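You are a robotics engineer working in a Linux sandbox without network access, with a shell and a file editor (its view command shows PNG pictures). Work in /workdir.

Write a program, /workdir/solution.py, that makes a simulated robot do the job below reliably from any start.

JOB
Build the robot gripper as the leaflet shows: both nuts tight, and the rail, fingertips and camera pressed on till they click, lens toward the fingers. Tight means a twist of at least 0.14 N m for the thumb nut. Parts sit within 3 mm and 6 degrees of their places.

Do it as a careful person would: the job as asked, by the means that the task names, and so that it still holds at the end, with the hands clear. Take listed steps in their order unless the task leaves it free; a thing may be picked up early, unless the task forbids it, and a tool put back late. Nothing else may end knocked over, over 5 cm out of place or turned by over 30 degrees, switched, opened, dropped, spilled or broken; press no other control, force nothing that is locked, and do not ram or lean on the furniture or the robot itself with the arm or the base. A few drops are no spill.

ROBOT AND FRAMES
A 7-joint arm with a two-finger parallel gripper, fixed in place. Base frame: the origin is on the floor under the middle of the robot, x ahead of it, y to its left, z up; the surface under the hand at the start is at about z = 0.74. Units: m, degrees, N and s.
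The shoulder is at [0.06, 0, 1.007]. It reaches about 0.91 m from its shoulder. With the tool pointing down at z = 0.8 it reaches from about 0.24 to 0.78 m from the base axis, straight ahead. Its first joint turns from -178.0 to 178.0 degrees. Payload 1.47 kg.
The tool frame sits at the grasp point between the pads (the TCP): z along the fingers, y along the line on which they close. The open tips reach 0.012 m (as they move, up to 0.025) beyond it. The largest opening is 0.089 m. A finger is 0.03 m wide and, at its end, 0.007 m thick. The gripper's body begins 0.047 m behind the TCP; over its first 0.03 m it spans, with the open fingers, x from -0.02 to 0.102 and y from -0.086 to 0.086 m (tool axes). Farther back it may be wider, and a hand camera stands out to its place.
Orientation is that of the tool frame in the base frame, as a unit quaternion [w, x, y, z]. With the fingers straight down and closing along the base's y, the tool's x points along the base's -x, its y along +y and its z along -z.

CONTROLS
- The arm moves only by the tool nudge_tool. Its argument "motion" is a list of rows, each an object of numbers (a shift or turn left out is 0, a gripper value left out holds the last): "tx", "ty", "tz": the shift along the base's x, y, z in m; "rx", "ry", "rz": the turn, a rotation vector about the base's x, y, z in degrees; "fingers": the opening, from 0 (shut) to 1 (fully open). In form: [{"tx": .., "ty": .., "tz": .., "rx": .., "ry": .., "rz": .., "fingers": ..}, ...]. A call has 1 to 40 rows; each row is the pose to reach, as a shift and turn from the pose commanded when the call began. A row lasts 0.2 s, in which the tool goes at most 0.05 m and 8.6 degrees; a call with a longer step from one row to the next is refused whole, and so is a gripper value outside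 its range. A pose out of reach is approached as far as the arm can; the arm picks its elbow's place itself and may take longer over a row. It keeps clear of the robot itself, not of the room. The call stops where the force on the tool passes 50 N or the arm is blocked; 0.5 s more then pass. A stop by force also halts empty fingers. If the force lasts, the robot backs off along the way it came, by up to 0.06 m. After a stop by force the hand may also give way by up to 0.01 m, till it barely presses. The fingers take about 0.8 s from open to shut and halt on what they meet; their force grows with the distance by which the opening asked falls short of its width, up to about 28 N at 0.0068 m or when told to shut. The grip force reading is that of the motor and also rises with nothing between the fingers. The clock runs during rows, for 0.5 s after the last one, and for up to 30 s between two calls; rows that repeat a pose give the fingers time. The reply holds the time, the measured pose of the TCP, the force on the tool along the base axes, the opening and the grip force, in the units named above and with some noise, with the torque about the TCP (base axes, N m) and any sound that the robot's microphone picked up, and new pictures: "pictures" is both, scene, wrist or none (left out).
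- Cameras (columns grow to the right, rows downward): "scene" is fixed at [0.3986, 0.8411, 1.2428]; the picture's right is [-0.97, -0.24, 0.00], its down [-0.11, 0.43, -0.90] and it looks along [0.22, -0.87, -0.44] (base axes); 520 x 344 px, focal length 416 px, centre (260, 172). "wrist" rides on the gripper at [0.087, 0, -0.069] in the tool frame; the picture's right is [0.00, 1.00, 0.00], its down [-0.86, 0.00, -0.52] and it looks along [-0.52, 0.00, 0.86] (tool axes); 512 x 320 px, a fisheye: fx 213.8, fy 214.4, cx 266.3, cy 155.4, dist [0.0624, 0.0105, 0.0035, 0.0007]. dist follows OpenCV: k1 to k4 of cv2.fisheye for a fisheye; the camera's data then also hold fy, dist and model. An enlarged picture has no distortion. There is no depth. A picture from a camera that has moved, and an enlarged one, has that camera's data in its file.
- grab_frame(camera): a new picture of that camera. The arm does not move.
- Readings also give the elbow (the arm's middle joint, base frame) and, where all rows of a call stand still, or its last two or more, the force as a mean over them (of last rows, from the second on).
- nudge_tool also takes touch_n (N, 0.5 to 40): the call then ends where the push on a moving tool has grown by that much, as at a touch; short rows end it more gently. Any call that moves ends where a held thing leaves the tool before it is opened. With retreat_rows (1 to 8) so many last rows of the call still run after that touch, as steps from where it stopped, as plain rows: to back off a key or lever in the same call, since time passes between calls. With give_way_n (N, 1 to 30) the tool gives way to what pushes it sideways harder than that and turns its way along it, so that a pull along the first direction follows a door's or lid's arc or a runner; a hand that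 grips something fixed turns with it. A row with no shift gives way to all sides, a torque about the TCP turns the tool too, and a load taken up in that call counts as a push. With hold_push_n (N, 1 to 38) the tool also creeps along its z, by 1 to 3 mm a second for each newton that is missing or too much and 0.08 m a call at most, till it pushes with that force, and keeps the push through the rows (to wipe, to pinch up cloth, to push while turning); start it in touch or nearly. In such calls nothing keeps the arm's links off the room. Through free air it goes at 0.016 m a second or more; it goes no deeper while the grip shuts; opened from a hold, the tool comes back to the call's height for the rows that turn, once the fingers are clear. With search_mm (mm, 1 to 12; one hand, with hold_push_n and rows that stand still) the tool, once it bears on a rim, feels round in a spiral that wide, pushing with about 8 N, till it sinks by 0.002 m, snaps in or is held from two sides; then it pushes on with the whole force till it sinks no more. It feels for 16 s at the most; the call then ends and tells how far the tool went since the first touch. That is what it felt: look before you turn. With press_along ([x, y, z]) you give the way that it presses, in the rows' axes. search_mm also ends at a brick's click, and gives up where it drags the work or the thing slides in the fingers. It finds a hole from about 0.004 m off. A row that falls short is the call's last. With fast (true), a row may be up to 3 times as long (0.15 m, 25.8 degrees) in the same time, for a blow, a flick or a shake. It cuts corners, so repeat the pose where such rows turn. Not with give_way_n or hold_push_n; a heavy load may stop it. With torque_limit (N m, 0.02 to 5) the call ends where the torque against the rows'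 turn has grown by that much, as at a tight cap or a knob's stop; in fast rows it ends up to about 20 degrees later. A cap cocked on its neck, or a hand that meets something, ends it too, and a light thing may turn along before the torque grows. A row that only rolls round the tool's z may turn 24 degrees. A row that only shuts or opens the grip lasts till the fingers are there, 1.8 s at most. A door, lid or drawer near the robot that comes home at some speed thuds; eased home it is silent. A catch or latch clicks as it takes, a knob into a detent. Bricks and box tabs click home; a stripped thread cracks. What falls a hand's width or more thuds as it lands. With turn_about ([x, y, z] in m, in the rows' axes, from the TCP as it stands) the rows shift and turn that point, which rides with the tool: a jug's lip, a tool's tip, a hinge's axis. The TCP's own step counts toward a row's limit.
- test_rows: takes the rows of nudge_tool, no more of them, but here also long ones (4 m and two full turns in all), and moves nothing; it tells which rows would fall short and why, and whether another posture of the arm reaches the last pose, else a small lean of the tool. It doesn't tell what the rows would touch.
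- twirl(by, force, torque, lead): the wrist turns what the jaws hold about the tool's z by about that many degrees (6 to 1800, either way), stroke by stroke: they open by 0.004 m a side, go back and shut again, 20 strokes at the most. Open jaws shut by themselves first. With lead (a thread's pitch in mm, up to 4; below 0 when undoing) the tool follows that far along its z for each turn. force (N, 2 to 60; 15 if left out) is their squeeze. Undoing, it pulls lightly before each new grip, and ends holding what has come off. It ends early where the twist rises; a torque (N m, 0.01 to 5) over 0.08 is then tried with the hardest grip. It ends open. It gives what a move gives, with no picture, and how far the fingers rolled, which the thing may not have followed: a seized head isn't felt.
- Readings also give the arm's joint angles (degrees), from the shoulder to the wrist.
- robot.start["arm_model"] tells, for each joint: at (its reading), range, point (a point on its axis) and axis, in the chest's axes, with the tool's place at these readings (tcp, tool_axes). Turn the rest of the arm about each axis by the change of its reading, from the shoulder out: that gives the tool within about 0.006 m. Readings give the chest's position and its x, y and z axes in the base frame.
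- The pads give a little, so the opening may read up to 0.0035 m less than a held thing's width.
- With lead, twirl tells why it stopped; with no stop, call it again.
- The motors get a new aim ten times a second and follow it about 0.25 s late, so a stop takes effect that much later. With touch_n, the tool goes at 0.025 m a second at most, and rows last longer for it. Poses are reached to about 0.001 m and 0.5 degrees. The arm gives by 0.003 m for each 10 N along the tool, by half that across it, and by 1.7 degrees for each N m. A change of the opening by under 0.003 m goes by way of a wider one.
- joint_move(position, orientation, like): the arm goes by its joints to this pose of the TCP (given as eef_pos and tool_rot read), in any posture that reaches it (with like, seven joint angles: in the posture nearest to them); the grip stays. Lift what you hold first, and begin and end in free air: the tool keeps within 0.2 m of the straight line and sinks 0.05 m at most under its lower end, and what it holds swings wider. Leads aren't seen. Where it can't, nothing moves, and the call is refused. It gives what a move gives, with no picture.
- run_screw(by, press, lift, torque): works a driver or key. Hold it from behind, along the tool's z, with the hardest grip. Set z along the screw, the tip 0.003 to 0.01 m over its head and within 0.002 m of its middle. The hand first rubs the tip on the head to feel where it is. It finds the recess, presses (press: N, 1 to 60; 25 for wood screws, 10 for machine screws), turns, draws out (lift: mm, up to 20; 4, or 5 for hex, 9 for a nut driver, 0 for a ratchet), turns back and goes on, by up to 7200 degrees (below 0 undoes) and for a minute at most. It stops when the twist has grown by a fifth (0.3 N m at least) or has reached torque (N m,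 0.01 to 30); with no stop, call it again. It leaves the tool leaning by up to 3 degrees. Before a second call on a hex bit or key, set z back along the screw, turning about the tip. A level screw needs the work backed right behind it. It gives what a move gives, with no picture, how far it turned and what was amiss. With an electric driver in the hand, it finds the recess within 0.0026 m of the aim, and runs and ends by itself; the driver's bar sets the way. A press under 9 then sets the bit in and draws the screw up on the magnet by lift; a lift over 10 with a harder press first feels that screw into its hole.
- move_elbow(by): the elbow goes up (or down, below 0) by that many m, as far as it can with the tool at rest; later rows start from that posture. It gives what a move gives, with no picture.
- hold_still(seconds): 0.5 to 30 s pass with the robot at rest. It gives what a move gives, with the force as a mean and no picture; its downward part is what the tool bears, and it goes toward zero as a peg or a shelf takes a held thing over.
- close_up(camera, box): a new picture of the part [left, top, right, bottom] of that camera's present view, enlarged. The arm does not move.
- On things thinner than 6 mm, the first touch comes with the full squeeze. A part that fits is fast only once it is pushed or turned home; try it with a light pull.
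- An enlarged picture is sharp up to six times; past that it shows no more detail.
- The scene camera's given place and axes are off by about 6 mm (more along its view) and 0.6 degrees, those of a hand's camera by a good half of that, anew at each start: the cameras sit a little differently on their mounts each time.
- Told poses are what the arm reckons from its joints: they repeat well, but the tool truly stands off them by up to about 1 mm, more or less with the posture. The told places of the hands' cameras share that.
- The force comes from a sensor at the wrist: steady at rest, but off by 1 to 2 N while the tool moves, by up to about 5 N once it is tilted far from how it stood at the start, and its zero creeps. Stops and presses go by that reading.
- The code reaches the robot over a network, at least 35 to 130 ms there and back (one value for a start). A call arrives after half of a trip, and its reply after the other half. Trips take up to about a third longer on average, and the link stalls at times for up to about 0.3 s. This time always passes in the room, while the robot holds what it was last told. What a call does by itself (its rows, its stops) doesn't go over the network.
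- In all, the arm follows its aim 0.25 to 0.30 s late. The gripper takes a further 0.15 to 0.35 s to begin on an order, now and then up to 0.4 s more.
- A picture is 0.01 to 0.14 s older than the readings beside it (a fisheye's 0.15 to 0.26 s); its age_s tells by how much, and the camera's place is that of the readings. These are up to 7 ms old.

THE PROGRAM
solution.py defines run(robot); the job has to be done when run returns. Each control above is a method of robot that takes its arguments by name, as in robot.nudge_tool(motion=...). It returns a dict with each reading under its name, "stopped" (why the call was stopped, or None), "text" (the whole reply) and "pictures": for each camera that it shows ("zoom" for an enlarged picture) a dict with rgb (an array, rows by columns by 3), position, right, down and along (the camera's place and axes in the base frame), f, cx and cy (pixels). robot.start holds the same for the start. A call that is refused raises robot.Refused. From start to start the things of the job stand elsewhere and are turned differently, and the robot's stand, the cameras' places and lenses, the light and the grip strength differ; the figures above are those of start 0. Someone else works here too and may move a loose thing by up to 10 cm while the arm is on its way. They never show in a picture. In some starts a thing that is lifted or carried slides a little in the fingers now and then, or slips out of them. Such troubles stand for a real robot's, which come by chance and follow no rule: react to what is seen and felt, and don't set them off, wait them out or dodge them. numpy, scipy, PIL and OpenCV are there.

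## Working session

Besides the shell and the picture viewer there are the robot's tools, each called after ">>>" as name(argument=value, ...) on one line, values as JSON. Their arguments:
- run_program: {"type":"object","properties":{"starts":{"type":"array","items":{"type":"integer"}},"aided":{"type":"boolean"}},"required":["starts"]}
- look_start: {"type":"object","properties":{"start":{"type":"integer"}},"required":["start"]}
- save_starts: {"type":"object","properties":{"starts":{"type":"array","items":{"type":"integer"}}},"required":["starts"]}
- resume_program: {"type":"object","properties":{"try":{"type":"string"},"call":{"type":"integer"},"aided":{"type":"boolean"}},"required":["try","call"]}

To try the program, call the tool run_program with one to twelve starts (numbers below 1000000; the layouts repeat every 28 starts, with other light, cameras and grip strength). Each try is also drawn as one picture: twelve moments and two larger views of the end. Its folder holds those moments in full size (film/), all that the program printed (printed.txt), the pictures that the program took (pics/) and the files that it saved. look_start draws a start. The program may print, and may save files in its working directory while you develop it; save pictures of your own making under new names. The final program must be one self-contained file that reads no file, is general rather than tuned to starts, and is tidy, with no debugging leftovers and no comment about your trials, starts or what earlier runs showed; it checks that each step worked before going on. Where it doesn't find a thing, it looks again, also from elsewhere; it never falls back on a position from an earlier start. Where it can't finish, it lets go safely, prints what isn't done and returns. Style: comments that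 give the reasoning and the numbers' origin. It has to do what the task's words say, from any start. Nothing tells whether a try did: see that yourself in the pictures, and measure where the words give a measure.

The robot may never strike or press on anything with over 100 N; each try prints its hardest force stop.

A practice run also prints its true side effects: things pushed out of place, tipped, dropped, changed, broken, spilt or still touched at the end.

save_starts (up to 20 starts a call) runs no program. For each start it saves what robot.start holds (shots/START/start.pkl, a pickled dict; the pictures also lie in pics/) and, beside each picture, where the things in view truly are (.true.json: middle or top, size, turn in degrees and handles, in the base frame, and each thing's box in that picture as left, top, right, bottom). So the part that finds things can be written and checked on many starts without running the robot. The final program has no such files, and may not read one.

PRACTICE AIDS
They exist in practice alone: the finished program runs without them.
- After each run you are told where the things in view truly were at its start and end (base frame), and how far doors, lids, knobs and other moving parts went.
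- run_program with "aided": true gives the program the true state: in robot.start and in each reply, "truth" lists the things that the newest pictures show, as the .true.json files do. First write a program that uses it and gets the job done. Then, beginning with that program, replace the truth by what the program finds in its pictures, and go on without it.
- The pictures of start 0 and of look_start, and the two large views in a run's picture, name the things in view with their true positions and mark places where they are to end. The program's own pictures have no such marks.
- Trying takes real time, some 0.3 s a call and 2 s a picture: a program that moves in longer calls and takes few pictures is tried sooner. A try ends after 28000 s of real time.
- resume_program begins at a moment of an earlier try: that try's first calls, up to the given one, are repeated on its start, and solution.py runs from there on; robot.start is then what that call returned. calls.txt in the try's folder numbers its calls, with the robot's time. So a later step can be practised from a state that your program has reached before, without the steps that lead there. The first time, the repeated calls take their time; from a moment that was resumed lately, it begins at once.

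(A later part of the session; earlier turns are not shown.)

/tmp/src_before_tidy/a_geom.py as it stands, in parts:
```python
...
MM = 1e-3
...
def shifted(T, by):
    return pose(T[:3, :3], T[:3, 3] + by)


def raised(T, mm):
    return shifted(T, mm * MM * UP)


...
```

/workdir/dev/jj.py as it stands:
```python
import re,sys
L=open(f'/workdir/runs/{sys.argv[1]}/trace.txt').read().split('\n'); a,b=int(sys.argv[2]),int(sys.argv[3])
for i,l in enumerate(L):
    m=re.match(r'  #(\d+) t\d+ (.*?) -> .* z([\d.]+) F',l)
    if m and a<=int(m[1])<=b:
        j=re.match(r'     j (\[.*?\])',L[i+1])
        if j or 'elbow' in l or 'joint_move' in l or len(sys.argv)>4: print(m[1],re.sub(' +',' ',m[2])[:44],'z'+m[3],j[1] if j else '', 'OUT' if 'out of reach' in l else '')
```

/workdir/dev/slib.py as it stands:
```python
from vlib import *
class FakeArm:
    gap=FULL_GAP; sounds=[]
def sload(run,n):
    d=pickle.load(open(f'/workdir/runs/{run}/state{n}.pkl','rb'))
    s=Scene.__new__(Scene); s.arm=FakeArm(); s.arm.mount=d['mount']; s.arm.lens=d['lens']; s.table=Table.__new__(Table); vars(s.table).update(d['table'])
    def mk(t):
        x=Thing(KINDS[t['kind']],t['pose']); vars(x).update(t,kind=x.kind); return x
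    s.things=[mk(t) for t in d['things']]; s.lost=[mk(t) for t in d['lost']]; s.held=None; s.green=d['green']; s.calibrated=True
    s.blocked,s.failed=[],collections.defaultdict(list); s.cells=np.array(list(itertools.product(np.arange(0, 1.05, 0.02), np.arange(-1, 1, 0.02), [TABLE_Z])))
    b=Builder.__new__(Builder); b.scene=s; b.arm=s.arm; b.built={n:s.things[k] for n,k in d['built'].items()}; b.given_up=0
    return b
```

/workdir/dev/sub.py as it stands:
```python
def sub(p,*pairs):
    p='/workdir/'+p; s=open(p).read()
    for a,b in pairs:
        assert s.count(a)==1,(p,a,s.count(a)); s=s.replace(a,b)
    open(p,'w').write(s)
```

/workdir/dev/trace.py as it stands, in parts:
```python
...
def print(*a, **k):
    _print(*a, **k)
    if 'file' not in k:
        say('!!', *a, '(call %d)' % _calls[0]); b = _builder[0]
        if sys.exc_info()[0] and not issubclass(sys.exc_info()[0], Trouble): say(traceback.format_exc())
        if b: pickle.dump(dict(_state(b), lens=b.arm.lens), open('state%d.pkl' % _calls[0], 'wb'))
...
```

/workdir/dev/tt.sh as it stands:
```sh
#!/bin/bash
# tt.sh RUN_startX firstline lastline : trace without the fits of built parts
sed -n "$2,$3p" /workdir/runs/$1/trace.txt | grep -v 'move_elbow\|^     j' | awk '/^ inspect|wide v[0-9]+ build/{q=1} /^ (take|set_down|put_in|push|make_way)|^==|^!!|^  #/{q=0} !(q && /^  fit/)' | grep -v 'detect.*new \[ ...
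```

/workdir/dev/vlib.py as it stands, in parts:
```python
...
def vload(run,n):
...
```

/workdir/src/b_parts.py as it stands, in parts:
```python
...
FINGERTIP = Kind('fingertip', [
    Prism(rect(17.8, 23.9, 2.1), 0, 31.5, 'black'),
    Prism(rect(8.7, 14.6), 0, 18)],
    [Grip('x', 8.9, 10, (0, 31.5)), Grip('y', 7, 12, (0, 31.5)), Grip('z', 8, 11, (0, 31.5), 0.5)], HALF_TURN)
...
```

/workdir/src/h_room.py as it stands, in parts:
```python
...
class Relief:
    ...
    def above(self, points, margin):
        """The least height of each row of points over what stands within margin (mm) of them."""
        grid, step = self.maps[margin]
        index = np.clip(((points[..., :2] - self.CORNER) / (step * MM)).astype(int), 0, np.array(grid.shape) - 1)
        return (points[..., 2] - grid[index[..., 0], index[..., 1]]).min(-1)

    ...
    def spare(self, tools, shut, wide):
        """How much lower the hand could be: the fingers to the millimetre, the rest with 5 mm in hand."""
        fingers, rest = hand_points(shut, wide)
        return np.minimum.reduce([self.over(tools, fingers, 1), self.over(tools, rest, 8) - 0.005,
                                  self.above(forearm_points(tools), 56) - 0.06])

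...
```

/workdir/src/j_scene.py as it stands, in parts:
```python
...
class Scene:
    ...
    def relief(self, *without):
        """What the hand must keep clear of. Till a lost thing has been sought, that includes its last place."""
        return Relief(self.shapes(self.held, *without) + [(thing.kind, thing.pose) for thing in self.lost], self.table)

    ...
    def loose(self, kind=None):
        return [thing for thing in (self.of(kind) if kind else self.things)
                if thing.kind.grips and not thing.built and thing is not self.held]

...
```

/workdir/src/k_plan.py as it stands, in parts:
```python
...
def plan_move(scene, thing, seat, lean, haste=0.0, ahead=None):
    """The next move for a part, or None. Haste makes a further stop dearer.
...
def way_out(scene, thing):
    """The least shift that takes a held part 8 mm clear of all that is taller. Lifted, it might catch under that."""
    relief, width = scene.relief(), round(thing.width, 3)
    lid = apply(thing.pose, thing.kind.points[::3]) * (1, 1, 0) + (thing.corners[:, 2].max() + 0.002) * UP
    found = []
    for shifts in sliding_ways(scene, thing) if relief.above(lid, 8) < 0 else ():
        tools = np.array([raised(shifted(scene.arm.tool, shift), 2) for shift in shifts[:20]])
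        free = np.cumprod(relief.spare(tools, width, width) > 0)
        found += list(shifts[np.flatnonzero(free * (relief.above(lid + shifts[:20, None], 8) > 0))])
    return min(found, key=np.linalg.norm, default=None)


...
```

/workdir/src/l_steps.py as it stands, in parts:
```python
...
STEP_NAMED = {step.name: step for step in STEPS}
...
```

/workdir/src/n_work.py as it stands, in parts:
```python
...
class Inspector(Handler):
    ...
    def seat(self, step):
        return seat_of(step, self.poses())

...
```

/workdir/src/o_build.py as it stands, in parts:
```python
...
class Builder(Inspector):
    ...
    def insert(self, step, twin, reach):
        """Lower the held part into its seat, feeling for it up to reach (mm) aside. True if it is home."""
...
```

```bash
cd /workdir && cat src/j_scene.py src/e_arm.py
```

```text
# ---------------------------------------------------------------------------
# What is where on the table
# ---------------------------------------------------------------------------

KIT = {FOOT: 1, RACK: 1, RAIL: 1, HOUSING: 1, FINGER: 2, LINK: 2, CRANK: 1, POST: 1, SERVO: 1, SLIDER: 2,
       CAMERA: 1, FINGERTIP: 2, NUT: 2}
# Large things are sought first, so that small ones of a like colour aren't sought within them.
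# Kinds of one tier compete for what they both resemble.
TIERS = ((FOOT, RACK), (RAIL, HOUSING, FINGER, LINK, CRANK, POST, SERVO), (SLIDER, CAMERA, FINGERTIP, NUT))
# True parts score about 0.75 to 0.95, and things that only resemble them about 0.5.
SURE = 0.62
# From close by, 0.75 to 1 of a part's edges are borne out, and about 0.3 where it is not.
SEEN = 0.58
# When all poses are tried, a wrong one may reach 0.5, and the true one has 0.75 or more.
FALLEN = 0.66
# How far a loose part may be off its known pose (mm, degrees): flat on a surface, propped upright, or tilted.
LEVEL, PROPPED, TILTED = (4, 4, 0.02, 0.02, 0.02, 5), (3, 3, 0.02, 2, 2, 3), (2, 2, 1.5, 3, 3, 4)


class Thing:
    def __init__(self, kind, T, doubt=LEVEL):
        self.kind, self.pose, self.doubt = kind, T, doubt
        # A stray part was lost and found again, and may lie any way round. A staged one was set down by plan.
        self.built = self.strayed = self.staged = False
        # While it is held: its pose in the tool frame, the fingers' gap, and how much lower (mm) it may hang.
        self.hold = self.width = self.sag = None

    @property
    def middle(self):
        return apply(self.pose, self.kind.centre)

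    @property
    def corners(self):
        return apply(self.pose, self.kind.corners)


class Scene:
    """The things on the table, and the looking that keeps their places true."""

    def __init__(self, arm, pictures):
        self.arm, self.table = arm, Table(pictures)
        self.things, self.held, self.green, self.calibrated = [], None, None, False
        # Things that are missing, in their last known poses.
        self.lost = []
        # Places that seemed bare but would not take a part, and for each kind the grasps that have failed.
        self.blocked, self.failed = [], collections.defaultdict(list)
        self.cells = np.array(list(itertools.product(np.arange(0, 1.05, 0.02), np.arange(-1, 1, 0.02), [TABLE_Z])))

    def of(self, kind):
        return [thing for thing in self.things if thing.kind is kind]

    def shapes(self, *without):
        if self.held:
            self.held.pose = self.arm.tool @ self.held.hold
        return [(thing.kind, thing.pose) for thing in self.things if thing not in without]

    def relief(self, *without):
        """What the hand must keep clear of. Till a lost thing has been sought, that includes its last place."""
        return Relief(self.shapes(self.held, *without) + [(thing.kind, thing.pose) for thing in self.lost], self.table)

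    def missing(self):
        return [kind for kind, count in KIT.items() if len(self.of(kind)) < count]

    def loose(self, kind=None):
        return [thing for thing in (self.of(kind) if kind else self.things)
                if thing.kind.grips and not thing.built and thing is not self.held]

    def around(self, *things):
        """All that may hide these things from the hand camera."""
        return [(hand_shadow(self.arm.gap), self.arm.tool), *self.shapes(*things)]

    def poised(self, point, gap, yaws):
        """The easiest pose of the hand, at one of these yaws, that has its fingertips at a point; or None."""
        outward = heading(point - SHOULDER)
        tools = np.array([pose(turn('z', outward) @ turn('y', -lean) @ turn('z', yaw - outward) @ DOWN, point)
                          for lean in (0, 12, 24) for yaw in yaws]) @ at(z=-tip_reach(gap) / MM)
        costs = strain(tools) + np.where(self.relief().spare(tools, gap, gap) > 0.004, 0, np.inf)
        return tools[costs.argmin()] if costs.min() < np.inf else None

    def go(self, start, goal, gap):
        """Follow a route from these polar numbers. True if the hand got there."""
        arm, held = self.arm, self.held
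        load = apply(held.hold, held.kind.points[::4]) if held else np.zeros((0, 3))
        load = np.vstack([load, *(load - held.sag * MM * tool[2, :3] for tool in (arm.tool, goal) if held)])
        path = self.relief().route(start, goal, (arm.gap, arm.gap if gap is None else gap), load)
        free = arm.follow(path, gap, 0.8 if held else 1.0)
        self.check_hold()
        if not free:
            raise Trouble(f'the arm was {arm.reply["stopped"]}')
        return math.dist(arm.tool[:3, 3], goal[:3, 3]) < 0.004 and angle_between(arm.tool, goal) < 2

    def travel(self, goal, gap=None):
        """Go to a pose in free air, round and over the things. The gap is set on the way."""
        arm = self.arm
        for attempt in range(3):
            # A wound wrist still serves for most poses, so a held part is spared the long way while it does.
            if attempt == 2 or (arm.wound() and (attempt or not self.held)):
                self.unwind()
            arm.raise_elbow()
            if self.go(arm.numbers(), goal, gap):
                return
        raise Trouble('the arm fell short of its goal')

    def unwind(self):
        """Give the arm its usual posture. On the way up the hand leans outward, which eases the sixth joint."""
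        start = polar(self.arm.tool)
        self.go(start, from_polar((start[0], min(start[1], 0.45), 1.06, 30, 0, start[5])), None)
        # A move by the joints may sink by 50 mm, and the work stands 170 mm high.
        if self.arm.tool[2, 3] > TABLE_Z + 0.27:
            self.arm.swing_to(np.clip(start[0], -45, 45))
            self.check_hold()

    def go_round(self, corners, top, aside, heights):
        """Pictures of some points from four sides.

        The fingertips stand at one of the heights (mm) over top, and aside (mm) toward the camera.
        """
        middle = np.r_[(corners.min(0) + corners.max(0))[:2] / 2, top]
        for yaw in sum(heading(foot.pose[:3, 0]) for foot in self.of(FOOT)) + np.array([90, 0, 180, -90]):
            for height in heights:
                point = middle + turn('z', yaw) @ (aside, 0, height) * MM
                tool = self.poised(point, FULL_GAP, yaw + np.array([-20, 0, 20]))
                if tool is not None:
                    self.travel(tool, FULL_GAP)
                    yield self.arm.look(corners, 160)
                    break

    def check_hold(self):
        """Make sure that a held part is still there. The pads give by up to 3.5 mm."""
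        arm, held = self.arm, self.held
        if held and (arm.gap < held.width - 0.0045 or 'left the tool' in str(arm.reply['stopped'])):
            # A part that hangs on by its shaft or a pin must not be dropped.
            if arm.gap > 0.003:
                held.width = arm.gap
                raise Surprise(f'the {held.kind.name} slid in the fingers')
            held.pose = arm.tool @ held.hold
            self.lose(held)
            raise Surprise(f'the {held.kind.name} left the fingers')

    def locate(self, thing):
        """Measure a loose thing's pose from where the hand hovers. If it isn't there, it counts as lost."""
        kind = thing.kind
        view = self.arm.look(thing.corners, 130)
        longest = np.argmax((kind.high - kind.low) * np.linalg.norm(thing.pose[:2, :3], axis=0))
        frame = pose(turn('z', heading(thing.pose[:3, longest])), thing.middle)
        doubt = (*thing.doubt[:5], 0.02 if kind is NUT and abs(thing.pose[2, 2]) > 0.99 else thing.doubt[5])
        starts = [thing.pose, *(kind.flipped(thing.pose) if thing.strayed else ())]
        fits = [wide_fit([view], [(kind, T)], frame, doubt, self.around(thing)) for T in starts]
        # A part that is the other way round has to explain clearly more edges.
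        best = np.argmax([result.evidence + 4 * (k == 0) for k, result in enumerate(fits)])
        if fits[best].share < SEEN:
            self.lose(thing)
            raise Surprise(f'the {kind.name} is not where it was')
        thing.pose = fits[best].motion @ starts[best]

    def lose(self, thing):
        self.things.remove(thing)
        self.lost.append(thing)
        if thing is self.held:
            self.held = None

    def scan(self, view):
        return Scan(view, self.green, self.arm.gap)

    def floor(self, point):
        """The height at which a loose part would lie here: on the table, the foot or the rack."""
        for thing in self.of(FOOT) + self.of(RACK):
            plate = thing.kind.prisms[0]
            if plate.contains(apply(inverse(thing.pose), [[*point[:2], thing.pose[2, 3] + 5 * MM]]))[0]:
                return thing.pose[2, 3] + plate.high
        return TABLE_Z if self.table.inside(point) > 0.025 else None

    def candidates(self, scans, kind, any_way):
        """Things of this kind that the scans may show, each with its merit."""
        rests = kind.rests if any_way and kind not in (FOOT, RACK) else [kind.usual]
        if kind is POST and self.of(RACK):
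            # The post stands nowhere but in its slot, where the rack hides its lower end.
            slots = [self.of(RACK)[0].pose @ end @ POST_IN_RACK @ way for end in FOOT.twins for way in FOOT.twins]
            poses = [settled([s.view for s in scans], POST, T, self.shapes(), 5, (6, 4, 3, 2, 1.5))[0] for T in slots]
            found = [(merit(scans, POST, T, self.shapes()), Thing(POST, T, PROPPED)) for T in poses]
            if max(score for score, _ in found) > SURE:
                return found
            return [(score, Thing(POST, T)) for score, T in sightings(scans, POST, rests, self.shapes(), self.floor)
                    if T[2, 2] < 0.9 or T[2, 3] < TABLE_Z + 0.008]
        return [(score, Thing(kind, T)) for score, T in sightings(scans, kind, rests, self.shapes(), self.floor)]

    def detect(self, scans, any_way):
        """Add and return those of the missing things that the scans show: laid out as usual, or lying in any way."""
        known = len(self.things)
        for tier in TIERS:
            found = [f for kind in tier if kind in self.missing() for f in self.candidates(scans, kind, any_way)]
            for score, new in sorted(found, key=lambda f: -f[0]):
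                free = all(np.linalg.norm(new.middle - thing.middle) > 0.014 for thing in self.things)
                if score > SURE and free and new.kind in self.missing():
                    new.strayed = any_way
                    self.things.append(new)
        return self.things[known:]

    def overview(self, interest):
        """Take a picture from high up, from where it shows most of the cells of interest; they count less after it."""
        arm, here = self.arm, self.arm.numbers()
        middle = np.array([arm.lens['cx'], 105])
        best = []
        # Leaning by 18 degrees, the upper part of the camera's picture looks straight down from 0.3 m.
        stands = ((0.3, 18), (0.42, 18), (0.55, 18), (0.67, 20), (0.7, 28))
        for bearing, (radius, lean) in itertools.product(range(-84, 85, 6), stands):
            tool = from_polar((bearing, radius, 0.978, lean, 0, 0))
            if self.table.inside(apply(tool, [[0, 0, 0], [0.108, 0, -0.06]]), walls_only=True).min() > 0.11:
                pixels = fisheye_pixels(arm.lens, apply(inverse(tool @ arm.mount), self.cells))
                shown = np.clip((92 - np.abs(pixels - middle + (0, 8)).max(1)) / 20, 0, 1)
                way = abs(bearing - here[0]) / 60 + abs(radius - here[1])
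                best.append((interest @ shown / (1 + 0.35 * way), tool, shown))
        _, tool, shown = max(best, key=lambda b: b[0])
        interest *= 1 - 0.9 * shown
        self.travel(tool, None if self.held else FULL_GAP)
        if not self.calibrated:
            x = arm.lens['cx']
            mount, share = mount_from_fingers([arm.zoom([x + a, 165, x + a + 120, 285]) for a in (-140, 20)], arm.gap)
            if share > 0.8:
                arm.mount, self.calibrated = mount, True
        return arm.zoom([*(middle - 105), *(middle + 105)])

    def open_cells(self):
        """The cells where a part could lie within the arm's reach."""
        radius = np.linalg.norm((self.cells - SHOULDER)[:, :2], axis=1)
        free = (self.table.inside(self.cells) > 0.03) & (radius > 0.22) & (radius < 0.9)
        for leaflet in self.of(LEAFLET):
            x, y, _ = apply(inverse(leaflet.pose), self.cells).T
            free &= (np.abs(x) > 0.21) | (y < 0)
        return free

    def survey(self):
        """Find all the things, looking on from other places while any is missing."""
        # Parts are seldom laid out at the very edge, so that is looked at last.
        interest = np.clip(self.table.inside(self.cells) / 0.15, 0.2, 1) ** 2
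        views = []
        for _ in range(24):
            wanted = interest * self.open_cells()
            views.append(self.overview(wanted))
            interest = np.where(self.open_cells(), wanted, interest)
            if wanted.sum() < 0.3 * self.open_cells().sum() and self.calibrated:
                self.green = green_of(views)
                for view in views:
                    view.place(self.arm.mount)
                scans = [self.scan(view) for view in views]
                self.table.widen(table_points(scans))
                self.things = [Thing(LEAFLET, T) for T in leaflet_places(scans)]
                self.detect(scans, any_way=False)
                if len(views) > 14:
                    self.detect(scans, any_way=True)
                if not self.missing() and (self.of(LEAFLET) or len(views) > 14):
                    return

    def examine(self, thing, reach):
        """Seek a part from four sides, in any pose and within reach (m) of where it should be.

        Returns the share of its edges that the pictures bear out, or None if the hand can't get round it.
        """
        kind, middle = thing.kind, thing.middle
        top = max(other.corners[:, 2].max() for other in [thing, *self.things]
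                  if math.dist(other.middle[:2], middle[:2]) < 0.15 and other.kind is not LEAFLET)
        spot, spread = np.r_[middle[:2], (TABLE_Z + top) / 2], np.array([reach, reach, (top - TABLE_Z) / 2 + 0.01])
        corners = spot + np.array(list(itertools.product(SIDES, SIDES, SIDES))) * spread * (0.75, 0.75, 0.5)
        scans = [self.scan(view) for view in self.go_round(np.vstack([corners, thing.corners]), top, 35, (75, 120))]
        if len(scans) < 2:
            return None
        result = fallen_pose(scans, kind, self.shapes(thing), [thing.pose], spot, spread)
        if result.share > FALLEN:
            thing.pose, thing.doubt, thing.strayed, thing.staged = result.motion, TILTED, False, False
            self.lay_flat(thing)
        return result.share

    def lay_flat(self, thing):
        """A part that is all but in one of its rests is truly so."""
        kind, level = thing.kind, self.floor(thing.middle) or TABLE_Z
        up = kind.rest_ups[(kind.rest_ups @ thing.pose[2, :3]).argmax()]
        rot = Rotation.align_vectors([UP], [thing.pose[:3, :3] @ up])[0].as_matrix() @ thing.pose[:3, :3]
        flat = shifted(kind.resting(rot), np.r_[thing.middle[:2], level])
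        if np.abs(apply(flat, kind.corners) - thing.corners).max() < 0.004:
            thing.pose, thing.doubt = flat, LEVEL

    def search(self):
        """Look for the missing things, first where they were last and then ever further away."""
        hints = np.array([thing.middle for thing in self.lost] or [self.arm.tool[:3, 3]])
        distance = np.linalg.norm(self.cells[:, None, :2] - hints[:, :2], axis=2).min(1)
        interest = self.open_cells() * (np.exp(-(distance / 0.09) ** 2) + 0.03 / (1 + (distance / 0.2) ** 2))
        scans = []
        while self.missing() and len(scans) < 12:
            scans.append(self.scan(self.overview(interest)))
            self.review(scans[-1])
            for thing in self.detect(scans[-3:], any_way=True):
                # From above, a part that leans on another can pass for one that lies flat.
                if thing.kind.grips and not self.held and (self.examine(thing, 0.04) or 1) < SEEN:
                    self.things.remove(thing)
            if len(scans) in (2, 6, 12) and not self.held:
                self.seek_fallen(scans[-6:], self.open_cells() & (distance < 0.05 * len(scans)))
        self.lost = [thing for thing in self.lost if thing.kind in self.missing()]

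    def seek_fallen(self, scans, near):
        """Seek the parts that don't lie flat: first under where they were lost, later where the scans hint at them."""
        for kind, T in [(thing.kind, thing.pose) for thing in self.lost if thing.kind.grips]:
            if kind in self.missing():
                if len(scans) > 2:
                    clues = [Clues(scan, kind, self.shapes()) for scan in scans]
                    T = likely_poses(clues, kind, self.cells[near] + 0.02 * UP, 0.015)[0]
                thing = Thing(kind, T)
                if (self.examine(thing, 0.11) or 0) > FALLEN:
                    self.things.append(thing)

    def review(self, scan):
        """Strike out loose things where the scan shows bare table in their place."""
        for thing in self.loose():
            _, bare, whole = scan.fill(thing.kind, thing.pose)[0]
            if bare > 0.3 * whole and scan.shows(thing.kind, thing.pose) > 0.7:
                self.lose(thing)


# ---------------------------------------------------------------------------
# The arm: reach, paths, and the calls that move it
# ---------------------------------------------------------------------------

SHOULDER = np.array([0.06, 0.0, 1.007])
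DOWN = np.diag([1.0, -1.0, -1.0])
# From the arm model: the wrist's bend lies 0.247 m behind the TCP and 0.076 m
# aside, the forearm is 0.351 m long, and with the upper arm it spans 0.649 m.
HAND_LENGTH, WRIST_OFFSET, FOREARM, ARM_SPAN = 0.247, 0.076, 0.351, 0.649


def wrist_of(tools):
    """Where the wrist's bend stands for these tool poses, with its offset turned to the shoulder."""
    axis = tools[..., :3, 2]
    back = tools[..., :3, 3] - HAND_LENGTH * axis
    home = SHOULDER - back
    return back + WRIST_OFFSET * unit(home - (home * axis).sum(-1, keepdims=True) * axis)


def spare_reach(tools):
    """By how much the arm could stretch further; below zero the pose is out of reach."""
    return ARM_SPAN - np.linalg.norm(wrist_of(tools) - SHOULDER, axis=-1)


def polar(tools):
    """Tool poses as bearing, radius, height, lean outward, lean sideways and roll.

    The bearing is about the first joint's angle and the roll about the last one's, negated,
    so a straight line in these numbers keeps both joints within their range.
    """
    x, y, z = np.moveaxis(tools[..., :3, 3] - SHOULDER * (1, 1, 0), -1, 0)
    bearing = np.arctan2(y, x)
    local = Rotation.from_rotvec(-bearing[..., None] * UP).as_matrix() @ tools[..., :3, :3]
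    axis = local[..., 2]
    lean = unit(axis[..., :2]) * np.arccos(np.clip(-axis[..., 2:], -1, 1))
    level = Rotation.from_rotvec(np.stack([-lean[..., 1], lean[..., 0], 0 * x], -1)).as_matrix() @ local
    roll = np.arctan2(level[..., 1, 0], level[..., 0, 0])
    return np.stack([np.degrees(bearing), np.hypot(x, y), z,
                     *np.moveaxis(np.degrees(lean), -1, 0), np.degrees(roll)], -1)


def from_polar(numbers):
    bearing, radius, height, outward, sideways, roll = numbers
    lean = Rotation.from_rotvec([sideways, -outward, 0], degrees=True).as_matrix()
    spin = turn('z', bearing)
    return pose(spin @ lean @ turn('z', roll) @ DOWN, spin @ (radius, 0, height) + SHOULDER * (1, 1, 0))


def between(A, B, share):
    step = np.r_[B[:3, 3] - A[:3, 3], rotvec(B[:3, :3] @ A[:3, :3].T)]
    return twisted(A, step * share, A[:3, 3])


def paced(path, pace):
    """Poses along a path, one for each row, with a soft start and stop; pace 1 is 0.047 m or 8 degrees a row."""
    lengths = [max(np.linalg.norm(B[:3, 3] - A[:3, 3]) / 0.047, angle_between(A, B) / 8.0, 1e-6)
               for A, B in zip(path, path[1:])]
    marks = np.r_[0, np.cumsum(lengths)]
    for count in itertools.count(1):
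        k = np.arange(count)
        steps = np.minimum(pace, np.minimum(0.35 * (k + 1), 0.1 + 0.35 * k[::-1]))
        if steps.sum() >= marks[-1]:
            break
    places = np.interp(np.cumsum(steps) / steps.sum() * marks[-1], marks, np.arange(len(path)))
    legs = np.minimum(places.astype(int), len(path) - 2)
    return [between(path[k], path[k + 1], at - k) for k, at in zip(legs, places)]


def fisheye_pixels(picture, local):
    """Pixels of the hand camera's full picture for points in its own frame."""
    aside = np.linalg.norm(local[..., :2], axis=-1, keepdims=True) + 1e-9
    angle = np.arctan2(aside, local[..., 2:])
    bent = angle * (1 + sum(k * angle ** (2 * n + 2) for n, k in enumerate(picture['dist'])))
    return local[..., :2] / aside * bent * (picture['f'], picture['fy']) + (picture['cx'], picture['cy'])


class Trouble(Exception):
    """Something did not go as planned; the text says what."""


class Surprise(Trouble):
    """A part has slipped, or is not where it was thought to be."""


class Arm:
    """The robot's controls, in terms of tool poses."""

    def __init__(self, robot):
        self.robot, self.lens = robot, robot.start['pictures']['wrist']
        self.mount, self.sounds, self.fell_short = NOMINAL_MOUNT, [], False
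        self.note(robot.start)

    def note(self, reply, aim=None):
        w, x, y, z = reply['tool_rot']
        self.reply, self.gap = reply, reply['finger_gap']
        self.tool = pose(Rotation.from_quat([x, y, z, w]).as_matrix(), reply['eef_pos'])
        self.hear(reply)
        # Rows count from the commanded place, which the joints' steps miss by up to 0.7 mm. It isn't told,
        # so it is reckoned along, and taken from the reading after anything but a plain move.
        self.aim = self.tool[:3, 3].copy()
        if aim is not None and not reply['stopped'] and math.dist(aim, self.aim) < 1.5 * MM:
            self.aim += 0.75 * (aim - self.aim)
        return reply

    def hear(self, reply):
        """A catch snaps as it takes, and pops as it lets go."""
        self.sounds += re.findall('snap|pop', str(reply.get('heard')))

    def call(self, control, aim=None, **arguments):
        try:
            return self.note(getattr(self.robot, control)(**arguments), aim)
        except self.robot.Refused as refusal:
            raise Trouble(f'{control} was refused ({refusal})') from refusal

    def aimed(self):
        return pose(self.tool[:3, :3], self.aim)

    def numbers(self):
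        """The present pose in polar numbers, with the roll unwrapped to suit the last joint."""
        numbers = polar(self.tool)
        numbers[5] -= 360 * round((numbers[5] + self.reply['joint angles'][6]) / 360)
        return numbers

    def nudge(self, poses, gap=None, **options):
        rows = []
        for T in poses:
            values = np.r_[T[:3, 3] - self.aim, np.degrees(rotvec(T[:3, :3] @ self.tool[:3, :3].T))]
            rows.append(dict(zip(('tx', 'ty', 'tz', 'rx', 'ry', 'rz'), map(float, values))))
            if gap is not None:
                rows[-1]['fingers'] = float(np.clip(gap / FULL_GAP, 0, 1))
        return self.call('nudge_tool', poses[-1][:3, 3], motion=rows, **options)

    def follow(self, path, gap=None, pace=1.0, **options):
        """Go along a path from the present pose. True if nothing stopped the arm."""
        poses = paced([self.aimed(), *path], pace)
        for k in range(0, len(poses), 40):
            reply = self.nudge(poses[k:k + 40], gap, **options)
            short = any('out of reach' in key for key in reply)
            self.fell_short |= short
            if reply['stopped'] or short:
                break
        return not self.reply['stopped']

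    def creep(self, path, touch, step=3.0):
        """Go along a path in rows of step (mm) till the push grows by touch (N). True if it did.

        A stop takes 0.25 s and the arm gives 0.3 mm a newton, so the push overshoots by 4 N for each mm of step.
        """
        return not self.follow(path, pace=step / 47, touch_n=touch)

    def grip(self, gap):
        self.nudge([self.aimed()], gap)

    def feel(self, push, reach):
        """Bear down and feel round in a spiral of this reach (mm) for the way in, then push on (N)."""
        self.nudge([self.aimed()] * 3, hold_push_n=push, press_along=[0, 0, -1], search_mm=reach)

    def raise_elbow(self):
        """Clearances are reckoned with the elbow up, from where it drifts as the third joint shows."""
        if abs(self.reply['joint angles'][2]) > 25:
            self.call('move_elbow', by=0.2)

    def wound(self):
        """Whether the arm's posture costs it reach.

        The wrist may turn over when the hand passes through line with the forearm, and the shoulder when the upper arm
        passes through upright. Either then works near a joint's end.
        """
        _, _, third, _, fifth, sixth, _ = self.reply['joint angles']
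        return self.fell_short or abs(third) > 100 or (abs(fifth) > 90 and sixth < 0)

    def swing_to(self, bearing):
        """Go by the joints, in the usual posture, to a pose high over the table: the first that isn't refused."""
        self.fell_short = False
        for lean, roll in itertools.product((0, 40), (0, 90, -90)):
            tool = from_polar((bearing, 0.4 + lean / 400, 1.06, lean, 0, roll))
            x, y, z, w = Rotation.from_matrix(tool[:3, :3]).as_quat().tolist()
            with contextlib.suppress(Trouble):
                return self.call('joint_move', position=tool[:3, 3].tolist(), orientation=[w, x, y, z],
                                 like=[float(bearing), -15, 0, 115, 0, 80 - lean, -roll])

    def look(self, points, least=86):
        """An enlarged picture that holds these points. 86 px is the box that is enlarged six times."""
        pixels = fisheye_pixels(self.lens, apply(inverse(self.tool @ self.mount), points))
        height, width = self.lens['rgb'].shape[:2]
        low, high = np.clip([pixels.min(0), pixels.max(0)], 0, (width, height))
        half = min(max(least, *(high - low)), height) / 2
        x, y = np.clip((low + high) / 2, half, (width - half, height - half))
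        return self.zoom([x - half, y - half, x + half, y + half])

    def zoom(self, box):
        reply = self.robot.close_up(camera='wrist', box=[int(round(v)) for v in box])
        self.hear(reply)
        view = View(reply['pictures']['zoom'], self.tool[:3, 3], self.mount)
        self.tool = view.tool
        return view
```

```bash
cd /workdir/dev && cat > /tmp/t1.py <<'E'
import sys; sys.path.insert(0,'/workdir/dev')
from slib import *
b=sload('023_start92',271); s=b.scene
th=s.loose(FINGERTIP)[0]
step=STEP_NAMED['second fingertip']
m=plan_move(s,th,b.seat(step),step.lean,1)
v=vload('023_start92',82)
v=v[0] if isinstance(v,(tuple,list)) else v
print(type(v))
tool=shifted(v.tool,np.array([10.3,0.3,-53.5])*MM)
print((tool[:3,3]-m.tool[:3,3])/MM)
s.arm.tool=tool; th.hold=m.hold; th.width=0.032; s.held=th
print(way_out(s,th), s.relief().spare(raised(tool,2)[None],.032,.032))
E
python /tmp/t1.py; cat vlib.py | head -30
```

```text
<class 't_fit.View'>
[0.94 0.09 0.51]
None [-0.01]
from scenes import *
def vload(run,n):
    d=pickle.load(open((glob.glob(f'/workdir/runs/{run}') or sorted(glob.glob(f'/workdir/runs/{run}*')))[-1]+'/v%03d.pkl'%n,'rb'))
    v=View(d['pic'],d['tcp'],d['mount']); v.gap=d['gap']; v.pic=d['pic']; v.stage=d['stage']; st=d['state']
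    th=[]
    for t in st['things']:
        x=Thing(KINDS[t['kind']],t['pose']); vars(x).update(t,kind=x.kind); th.append(x)
    held=th[st['held']] if st['held'] is not None else None
    if held: held.pose=v.tool@held.hold
    v.things,v.held,v.built,v.green=th,held,{n:th[k] for n,k in st['built'].items()},st['green']
    v.hand=(hand_shadow(v.gap),v.tool)
    return v
```

```bash
cd /workdir/dev && python - <<'E'
from sub import sub
sub('src/k_plan.py',("""        free = np.cumprod(relief.spare(tools, width, width) > 0)
        found += list(shifts[np.flatnonzero(free * (relief.above(lid + shifts[:20, None], 8) > 0))])
""","""        spare = relief.spare(tools, width, width)
        # The hand, too, may seem to touch something at first.
        free = np.cumprod(spare >= min(0, spare[0])) * (spare > 0)
        found += list(shifts[np.flatnonzero(free * (relief.above(lid + shifts[:20, None], 8) > 0))])
"""))
E
python /tmp/t1.py; cd ..; for s in 84 91 86; do echo "--- $s"; grep -n '^!!' runs/023_start$s/trace.txt; done
```

```text
<class 't_fit.View'>
[0.94 0.09 0.51]
[-0.01  0.    0.  ] [-0.01]
--- 84
82:!! At the second nut: the nut left the fingers. (call 57)
247:!! At the crank: the arm fell short of its goal. (call 148)
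642:!! The gripper is built. (call 314)
--- 91
358:!! At the second link: the arm fell short of its goal. (call 177)
600:!! At the second fingertip: the fingertip is not where it was. (call 258)
846:!! The gripper is built. (call 314)
--- 86
120:!! At the servo: the servo left the fingers. (call 76)
201:!! At the crank: there is no free way for the hand. (call 127)
212:!! At the crank: there is no free way for the hand. (call 129)
401:!! At the second finger: the fingers did not close on the finger. (call 229)
420:!! At the second finger: the finger is not where it was. (call 233)
466:!! At the second finger: the finger left the fingers. (call 260)
712:!! The gripper is built. (call 363)
```

```bash
cd /workdir && W=170 dev/tt.sh 023_start84 228 262; echo; W=170 dev/tt.sh 023_start91 335 372; echo; W=170 dev/tt.sh 023_start86 190 240
```

```text
REFUSED joint_move it found no way there; nothing moved
REFUSED joint_move it found no way there; nothing moved
REFUSED joint_move it found no way there; nothing moved
 #145 t569 9r d[142.7 -57.3 -190.4] -> went[126.3 -48.7 -160.1] z899.5 F[0.2 -0.1 -0.3] gap17.7 {'out of reach, approached as far as the arm can': 'row 7 (row 7: the arm 
 #146 t572 8r d[-121.2 -5.1 160.5] -> went[-121.9 -5.3 160.4] z1059.9 F[-0.1 0.3 0.1] gap17.7
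REFUSED joint_move it found no way there; nothing moved
REFUSED joint_move it found no way there; nothing moved
REFUSED joint_move it found no way there; nothing moved
REFUSED joint_move it found no way there; nothing moved
REFUSED joint_move it found no way there; nothing moved
REFUSED joint_move it found no way there; nothing moved
 #148 t576 9r d[137.8 -3.7 -191.1] -> went[121.8 -3.6 -158.5] z901.8 F[0.1 0.1 -0.1] gap17.7 {'out of reach, approached as far as the arm can': 'row 7 (row 7: the arm is 
!! At the crank: the arm fell short of its goal. (call 148)
 put_aside 
 set_down 
 #150 t580 12r d[-71.8 143.2 -84.1] -> went[-72.6 143.2 -84.4] z817.9 F[0.2 0 -0.2] gap17.7
 fit v48 crank: share 0.96 n130 d[-0.4 0 0.1] r[0 0.5 0.2]
 wide v48 crank: share 0.97 n131 d[-1.1 0 0.9] r[0.1 -0.2 0.2]
 #152 t586 25r d[0.7 0.3 -48.8] touch_n=3 -> went[1.1 -0.1 -48.9] z769.0 F[0.3 0 -0.2] gap17.7
 #153 t587 30r d[0 0.1 -17.9] touch_n=2 -> went[0.4 0.4 -1.5] z767.5 F[0.2 0.4 0.5] gap17.7 STOP row 5: touch
 #154 t588 1r d[0 0 0] f0.30 -> went[0 0 0] z767.5 F[0.2 0.2 0.3] gap26.9
 #155 t590 3r d[0.2 0.1 35] -> went[0.4 0 35.2] z802.7 F[0.5 0.2 0.1] gap26.9

REFUSED joint_move it found no way there; nothing moved
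REFUSED joint_move it found no way there; nothing moved
REFUSED joint_move it found no way there; nothing moved
REFUSED joint_move it found no way there; nothing moved
REFUSED joint_move it found no way there; nothing moved
REFUSED joint_move it found no way there; nothing moved
 #174 t591 11r d[67.4 65 -184.8] -> went[11.8 11.2 -26.9] z1034.0 F[0.4 0.2 -0.6] gap12.8 {'out of reach, approached as far as the arm can': 'row 3 (row 3: joint 6, 7 at 
 #175 t593 3r d[-9.7 1.6 26] -> went[-10 1.1 26.1] z1060.1 F[0.6 -0.2 -0.8] gap12.8
REFUSED joint_move it found no way there; nothing moved
REFUSED joint_move it found no way there; nothing moved
REFUSED joint_move it found no way there; nothing moved
REFUSED joint_move it found no way there; nothing moved
REFUSED joint_move it found no way there; nothing moved
REFUSED joint_move it found no way there; nothing moved
 #177 t595 10r d[65.6 53.2 -184.3] -> went[2.9 4.2 -7.8] z1052.6 F[0.4 0 -0.9] gap12.8 {'out of reach, approached as far as the arm can': 'row 2 (row 2: joint 6, 7 at its
!! At the second link: the arm fell short of its goal. (call 177)
 put_aside 
 set_down 
 #179 t599 11r d[-60.1 -8.6 -234.5] -> went[-60.1 -8.6 -234.6] z818.1 F[0.3 -0.2 -0.6] gap12.8
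 fit v53 link: share 0.98 n56 d[-0.3 0 -0] r[0 0.5 0.3]
 wide v53 link: share 0.98 n56 d[0 0 -0.3] r[0 0.7 0.3]
 #181 t604 25r d[0.4 0 -49] touch_n=3 -> went[0.7 -0.2 -48.9] z769.2 F[0.5 0.1 -0.9] gap12.8
 #182 t606 31r d[-0.1 0 -18] touch_n=2 -> went[-0.1 0.2 -2.9] z766.3 F[0.4 0 -0.5] gap12.8 STOP row 7: touch
 #183 t608 1r d[0 0 0] f0.24 -> went[0.1 -0.1 0] z766.3 F[0.4 0.1 -0.6] gap22.0

 fit v40 servo: share 0.95 n61 d[0.7 0.1 0] r[-0.1 -0.3 -0]
 #122 t508 1r d[0.1 -0.5 -4.4] -> went[-0.2 -1.2 -4.7] z830.9 F[0.2 0.3 -2.3] gap46.8
 #123 t510 16r d[0 0.2 -18.9] touch_n=4 -> went[0.2 0.7 -3.7] z827.2 F[0.1 0 -2] gap46.8 STOP row 7: touch
 #124 t512 3r d[0 0 0] push=12 search_mm=3 -> went[-0.2 0.6 -10.5] z816.7 F[0.7 0.6 -1.9] gap46.8 STOP row 3: SANK {'since': [-0.0004, 0.0003, -0.0008], 'heard': 'snap'}
 #125 t513 1r d[0 0 0] f0.63 -> went[0 0 0.1] z816.8 F[0.2 0.3 0.1] gap55.2
 #126 t515 3r d[-0.1 0 35.1] -> went[0.1 -0.6 35.5] z852.3 F[0.1 0.3 0.3] gap55.7
 inspect rail
 wide v41 build: share 0.88 n596 d[-0.1 0.1 0.8] r[0 0 -0.1]
== crank try 0 (call 127) cpu 35
 take crank cost2.3 w18 lean5 tcp[0 -3.93 28.68]
!! At the crank: there is no free way for the hand. (call 127)
 inspect all
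 #128 t518 12r d[-29.8 0.2 35.5] f1.00 -> went[-30.3 1.1 34.5] z886.8 F[0.2 0.3 0] gap88.8
 wide v42 build: share 0.91 n715 d[-0.8 -0.4 -0] r[0 0 0.1]
== crank try 1 (call 129) cpu 35
 take crank cost1.3 w18 lean5 tcp[0 3.93 28.68]
!! At the crank: there is no free way for the hand. (call 129)
 inspect all
 #130 t520 1r d[-0.3 0.8 0.2] f1.00 -> went[0.3 0 -0.1] z886.7 F[0.5 0.4 -0.1] gap88.8
 wide v43 build: share 0.92 n736 d[0.1 0.2 0.1] r[0 0 -0.1]
== crank try 2 (call 131) cpu 36
 take crank cost2.1 w54 lean5 tcp[-1.75 0 24.75]
 #132 t524 18r d[50.7 342.7 -67.7] f0.71 -> went[50 343.9 -67.4] z819.3 F[0.3 0.4 0] gap62.9
 wide v44 crank: share 0.92 n176 d[0 0.4 -0] r[0 0 0.1]
 #134 t528 14r d[0.7 4.1 -54.7] touch_n=4 -> went[1.4 3 -54.7] z764.6 F[0.2 0.6 0.3] gap62.9
 #135 t530 1r d[0 0 0] f0.00 -> went[0 0.1 0.3] z764.9 F[0 0.5 0.3] gap53.5
 put_in crank 
 #136 t537 32r d[-21.2 -346.2 103.1] -> went[-21.6 -346.3 103.1] z868.0 F[0.1 0.6 -0.1] gap53.5
 wide v45 build: share 0.88 n403 d[-0.1 0.2 -0.1] r[0 0 0]
 wide v45 crank: share 0.99 n162 d[-0.5 0 -0.5] r[0.1 -0.7 0.2]
 #138 t538 2r d[0.3 0.7 -18.3] -> went[0.5 0.1 -17.7] z850.3 F[0.3 0.4 0.3] gap53.5
 wide v46 build: share 0.90 n383 d[1.1 0.7 1] r[0 0 -0.1]
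 wide v46 crank: share 0.99 n161 d[-0.5 0 0.8] r[0.1 0.2 0.1]
 #140 t539 2r d[0.5 -1.8 -3.9] -> went[0.5 -0.8 -4.6] z845.7 F[0.1 0.6 0.1] gap53.5
 #141 t542 19r d[0 -0.1 -23] touch_n=4 -> went[0.4 0.1 -5.6] z840.1 F[-0.2 0.4 0.7] gap53.5 STOP row 8: touch
 #142 t547 3r d[0 0 0] push=9 search_mm=3 -> went[-1.4 2.5 -12.8] z827.3 F[0 -0.3 1] gap53.5 STOP row 3: SANK {'since': [-0.002, 0.0024, -0.0129]}
 #143 t549 1r d[0 0 0] f0.70 -> went[0 0 -0.1] z827.2 F[0.2 0.4 0.2] gap62.9
```

```bash
cd /workdir && W=170 dev/tt.sh 023_start84 212 228; python dev/jj.py 023_start84 132 160; echo; W=170 dev/tt.sh 023_start91 315 335;  python dev/jj.py 023_start91 160 190
```

```text
 wide v47 crank: share 0.97 n183 d[0.2 0 -0] r[0 0 0.2]
 #139 t558 14r d[0.2 -0.1 -55.1] touch_n=4 -> went[-0.4 -0.9 -55.9] z766.0 F[0.5 0.2 0.3] gap26.9
 #140 t559 1r d[0 0 0] f0.00 -> went[0.1 0 0.2] z766.2 F[0.3 0.1 0.4] gap17.7
 put_in crank 
 #142 t563 10r d[67.7 -144.2 103] -> went[38.3 -68.7 88.2] z854.4 F[0.2 0.1 -0.2] gap17.7 {'out of reach, approached as far as the arm can': 'row 6 (row 6: the arm is str
 #143 t565 9r d[-113.7 -18.5 205.6] -> went[-113.3 -18.8 205.8] z1060.2 F[0.7 -0.3 0.3] gap17.7
REFUSED joint_move it found no way there; nothing moved
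REFUSED joint_move it found no way there; nothing moved
REFUSED joint_move it found no way there; nothing moved
REFUSED joint_move it found no way there; nothing moved
133 12r d[ -0.7 -1.1 -22.2] touch_n=3 z771.8 [9.0, 41.3, -15.9, 130.2, -60.1, -53.2, 17.8] 
134 30r d[ -0. -0.1 -18. ] touch_n=2 z770.0 [8.9, 41.7, -15.8, 130.1, -59.9, -53.3, 17.7] 
135 1r d[0. 0. 0.] f0.30  z770.0 [8.9, 41.7, -15.8, 130.1, -59.9, -53.3, 17.6] 
136 3r d[-18.4 -19.6 22.5]  z792.7 [7.3, 36.4, -17.9, 134.8, -64.2, -53.9, 18.2] 
137 10r d[32.8 35.8 29.2] f0.30  z821.9 [35.4, 62.1, -45.3, 58.7, -139.4, -72.9, 128.9] 
139 14r d[ 0.2 -0.1 -55.1] touch_n=4 z766.0 [34.9, 66.3, -43.7, 60.5, -136.8, -67.8, 127.1] 
140 1r d[0. 0. 0.] f0.00  z766.2 [34.9, 66.3, -43.8, 60.5, -136.8, -67.8, 127.1] 
141 move_elbow by=0.2 z766.2 [34.9, 66.3, -43.8, 60.5, -136.8, -67.8, 127.1] 
142 10r d[ 67.7 -144.2 103. ]  z854.4 [17.2, 72.0, -44.3, 28.7, -138.3, -87.2, 109.2] OUT
143 9r d[-113.7 -18.5 205.6]  z1060.2 [113.1, 6.9, -110.7, 103.4, -168.1, -49.7, 110.3] 
144 move_elbow by=0.2 z1059.6 [113.1, 7.0, -110.7, 103.4, -168.0, -49.6, 110.1] 
145 9r d[ 142.7 -57.3 -190.4]  z899.5 [11.0, 68.7, -50.1, 28.1, -133.5, -89.3, 82.6] OUT
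146 8r d[-121.2 -5.1 160.5]  z1059.9 [94.4, 15.3, -107.8, 105.1, -153.0, -51.9, 71.0] 
147 move_elbow by=0.2 z1060.3 [102.6, 9.2, -109.7, 104.0, -163.5, -49.9, 80.4] 
148 9r d[ 137.8 -3.7 -191.1]  z901.8 [9.3, 69.7, -51.7, 25.3, -131.8, -90.6, 80.5] OUT
149 move_elbow by=0.2 z902.3 [11.2, 68.9, -54.6, 28.9, -129.7, -89.9, 78.8] 
150 12r d[-71.8 143.2 -84.1]  z817.9 [45.0, 63.1, -59.9, 71.2, -126.5, -73.8, 136.1] 
152 25r d[ 0.7 0.3 -48.8] touch_n=3 z769.0 [44.0, 67.5, -57.7, 71.2, -124.0, -70.1, 135.7] 
153 30r d[ 0. 0.1 -17.9] touch_n=2 z767.5 [43.9, 67.7, -57.6, 71.2, -123.9, -70.0, 135.7] 
154 1r d[0. 0. 0.] f0.30  z767.5 [43.9, 67.6, -57.6, 71.2, -123.9, -70.0, 135.7] 
155 3r d[ 0.2 0.1 35. ]  z802.7 [44.3, 65.2, -59.5, 70.1, -125.5, -73.4, 136.6] 
156 9r d[-71.7 -23. 257.5]  z1060.3 [103.0, 21.7, -107.5, 105.9, -143.1, -55.4, 134.7] 
157 joint_move position=[0.4410270726332439, 0.1 z1060.0 [18.6, -15.4, -0.8, 117.6, -0.2, 77.8, 0.0] 

 #164 t572 3r d[-14.5 24.7 20.2] -> went[-14.4 25.2 20.8] z789.5 F[0.5 -0.4 -0.8] gap21.6
== second link try 1 (call 164) cpu 34
 take link cost0.2 w13 lean0 tcp[6 0 -19.14]
 #166 t576 10r d[30.9 -52.5 32.6] f0.25 -> went[30.9 -52.9 31.8] z820.9 F[-0.1 0 -0.7] gap21.6
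 wide v52 link: share 0.98 n124 d[0.2 0.9 -0] r[0 0 -0.1]
 #168 t579 14r d[-0.8 -0.2 -54.8] touch_n=4 -> went[-0.2 0.2 -54.5] z766.4 F[0.6 0.1 -0.6] gap21.6
 #169 t581 1r d[0 0 0] f0.00 -> went[-0.1 0 -0.2] z766.2 F[0.6 0 -0.5] gap12.8
 put_in second link 
 #171 t586 26r d[46.6 243.5 109.8] -> went[-8.2 176.2 78.2] z844.5 F[0.5 0.2 -0.4] gap12.8 {'out of reach, approached as far as the arm can': 'row 18 (row 18: joint 6, 7 
 #172 t588 8r d[-12.8 2.5 215.5] -> went[-12.8 2.4 216.5] z1061.0 F[0.4 -0.1 -0.9] gap12.8
161 11r d[ -0.1 -0.2 -20.6] touch_n=3 z771.7 [-34.0, 47.9, 30.0, 132.7, 54.8, -69.3, -18.4] 
162 30r d[ -0. 0. -17.8] touch_n=2 z768.8 [-33.5, 48.5, 29.6, 132.2, 54.9, -69.5, -18.6] 
163 1r d[0. 0. 0.] f0.24  z768.7 [-33.5, 48.5, 29.6, 132.2, 54.9, -69.5, -18.6] 
164 3r d[-14.5 24.7 20.2]  z789.5 [-32.5, 44.3, 32.5, 137.2, 58.9, -70.9, -17.4] 
165 move_elbow by=0.2 z789.1 [-17.6, 39.2, 17.5, 138.7, 60.8, -62.1, -10.5] 
166 10r d[ 30.9 -52.5 32.6] f0.25  z820.9 [-49.4, 59.5, 44.7, 63.9, 140.2, -70.9, -127.9] 
168 14r d[ -0.8 -0.2 -54.8] touch_n=4 z766.4 [-49.1, 63.6, 43.2, 66.0, 137.8, -65.5, -126.1] 
169 1r d[0. 0. 0.] f0.00  z766.2 [-49.2, 63.6, 43.2, 66.0, 137.8, -65.5, -126.1] 
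170 move_elbow by=0.2 z766.3 [-34.7, 57.7, 10.4, 63.4, 169.9, -59.7, -144.3] 
171 26r d[ 46.6 243.5 109.8]  z844.5 [-55.7, 82.3, 95.8, 97.1, 98.3, -94.7, -175.2] OUT
172 8r d[-12.8 2.5 215.5]  z1061.0 [-76.3, 55.5, 117.5, 111.5, 106.8, -82.3, -170.5] 
173 move_elbow by=0.2 z1060.9 [-81.9, 46.1, 114.3, 110.3, 115.1, -73.3, -175.0] 
174 11r d[ 67.4 65. -184.8]  z1034.0 [-64.4, 68.2, 117.3, 108.6, 98.0, -94.6, -175.2] OUT
175 3r d[-9.7 1.6 26. ]  z1060.1 [-70.5, 63.0, 120.3, 112.2, 101.1, -89.3, -174.6] 
176 move_elbow by=0.2 z1060.4 [-72.2, 60.0, 119.0, 111.7, 103.5, -86.5, -175.4] 
177 10r d[ 65.6 53.2 -184.3]  z1052.6 [-65.9, 67.8, 120.8, 111.3, 97.5, -94.7, -175.2] OUT
178 move_elbow by=0.2 z1052.7 [-66.0, 67.7, 120.8, 111.3, 97.6, -94.7, -175.2] 
179 11r d[ -60.1 -8.6 -234.5]  z818.1 [-66.4, 66.4, 86.3, 117.6, 109.6, -76.3, -132.3] 
181 25r d[ 0.4 -0. -49. ] touch_n=3 z769.2 [-64.2, 68.9, 80.0, 118.0, 105.3, -72.1, -130.6] 
182 31r d[ -0.1 0. -18. ] touch_n=2 z766.3 [-64.1, 69.1, 79.6, 118.0, 105.0, -71.8, -130.4] 
183 1r d[0. 0. 0.] f0.24  z766.3 [-64.1, 69.1, 79.6, 118.0, 105.0, -71.8, -130.4] 
184 3r d[ 0.4 -0.1 35. ]  z801.7 [-65.3, 66.7, 83.6, 117.1, 109.1, -74.5, -132.2] 
185 9r d[ 0.1 -0.2 258.6]  z1060.3 [-90.0, 51.3, 125.7, 122.0, 114.8, -77.3, -131.5] 
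186 joint_move position=[0.45165429406847574, -0 z1059.6 [-11.2, -15.4, -0.5, 117.7, -0.3, 77.7, -89.9] 
```

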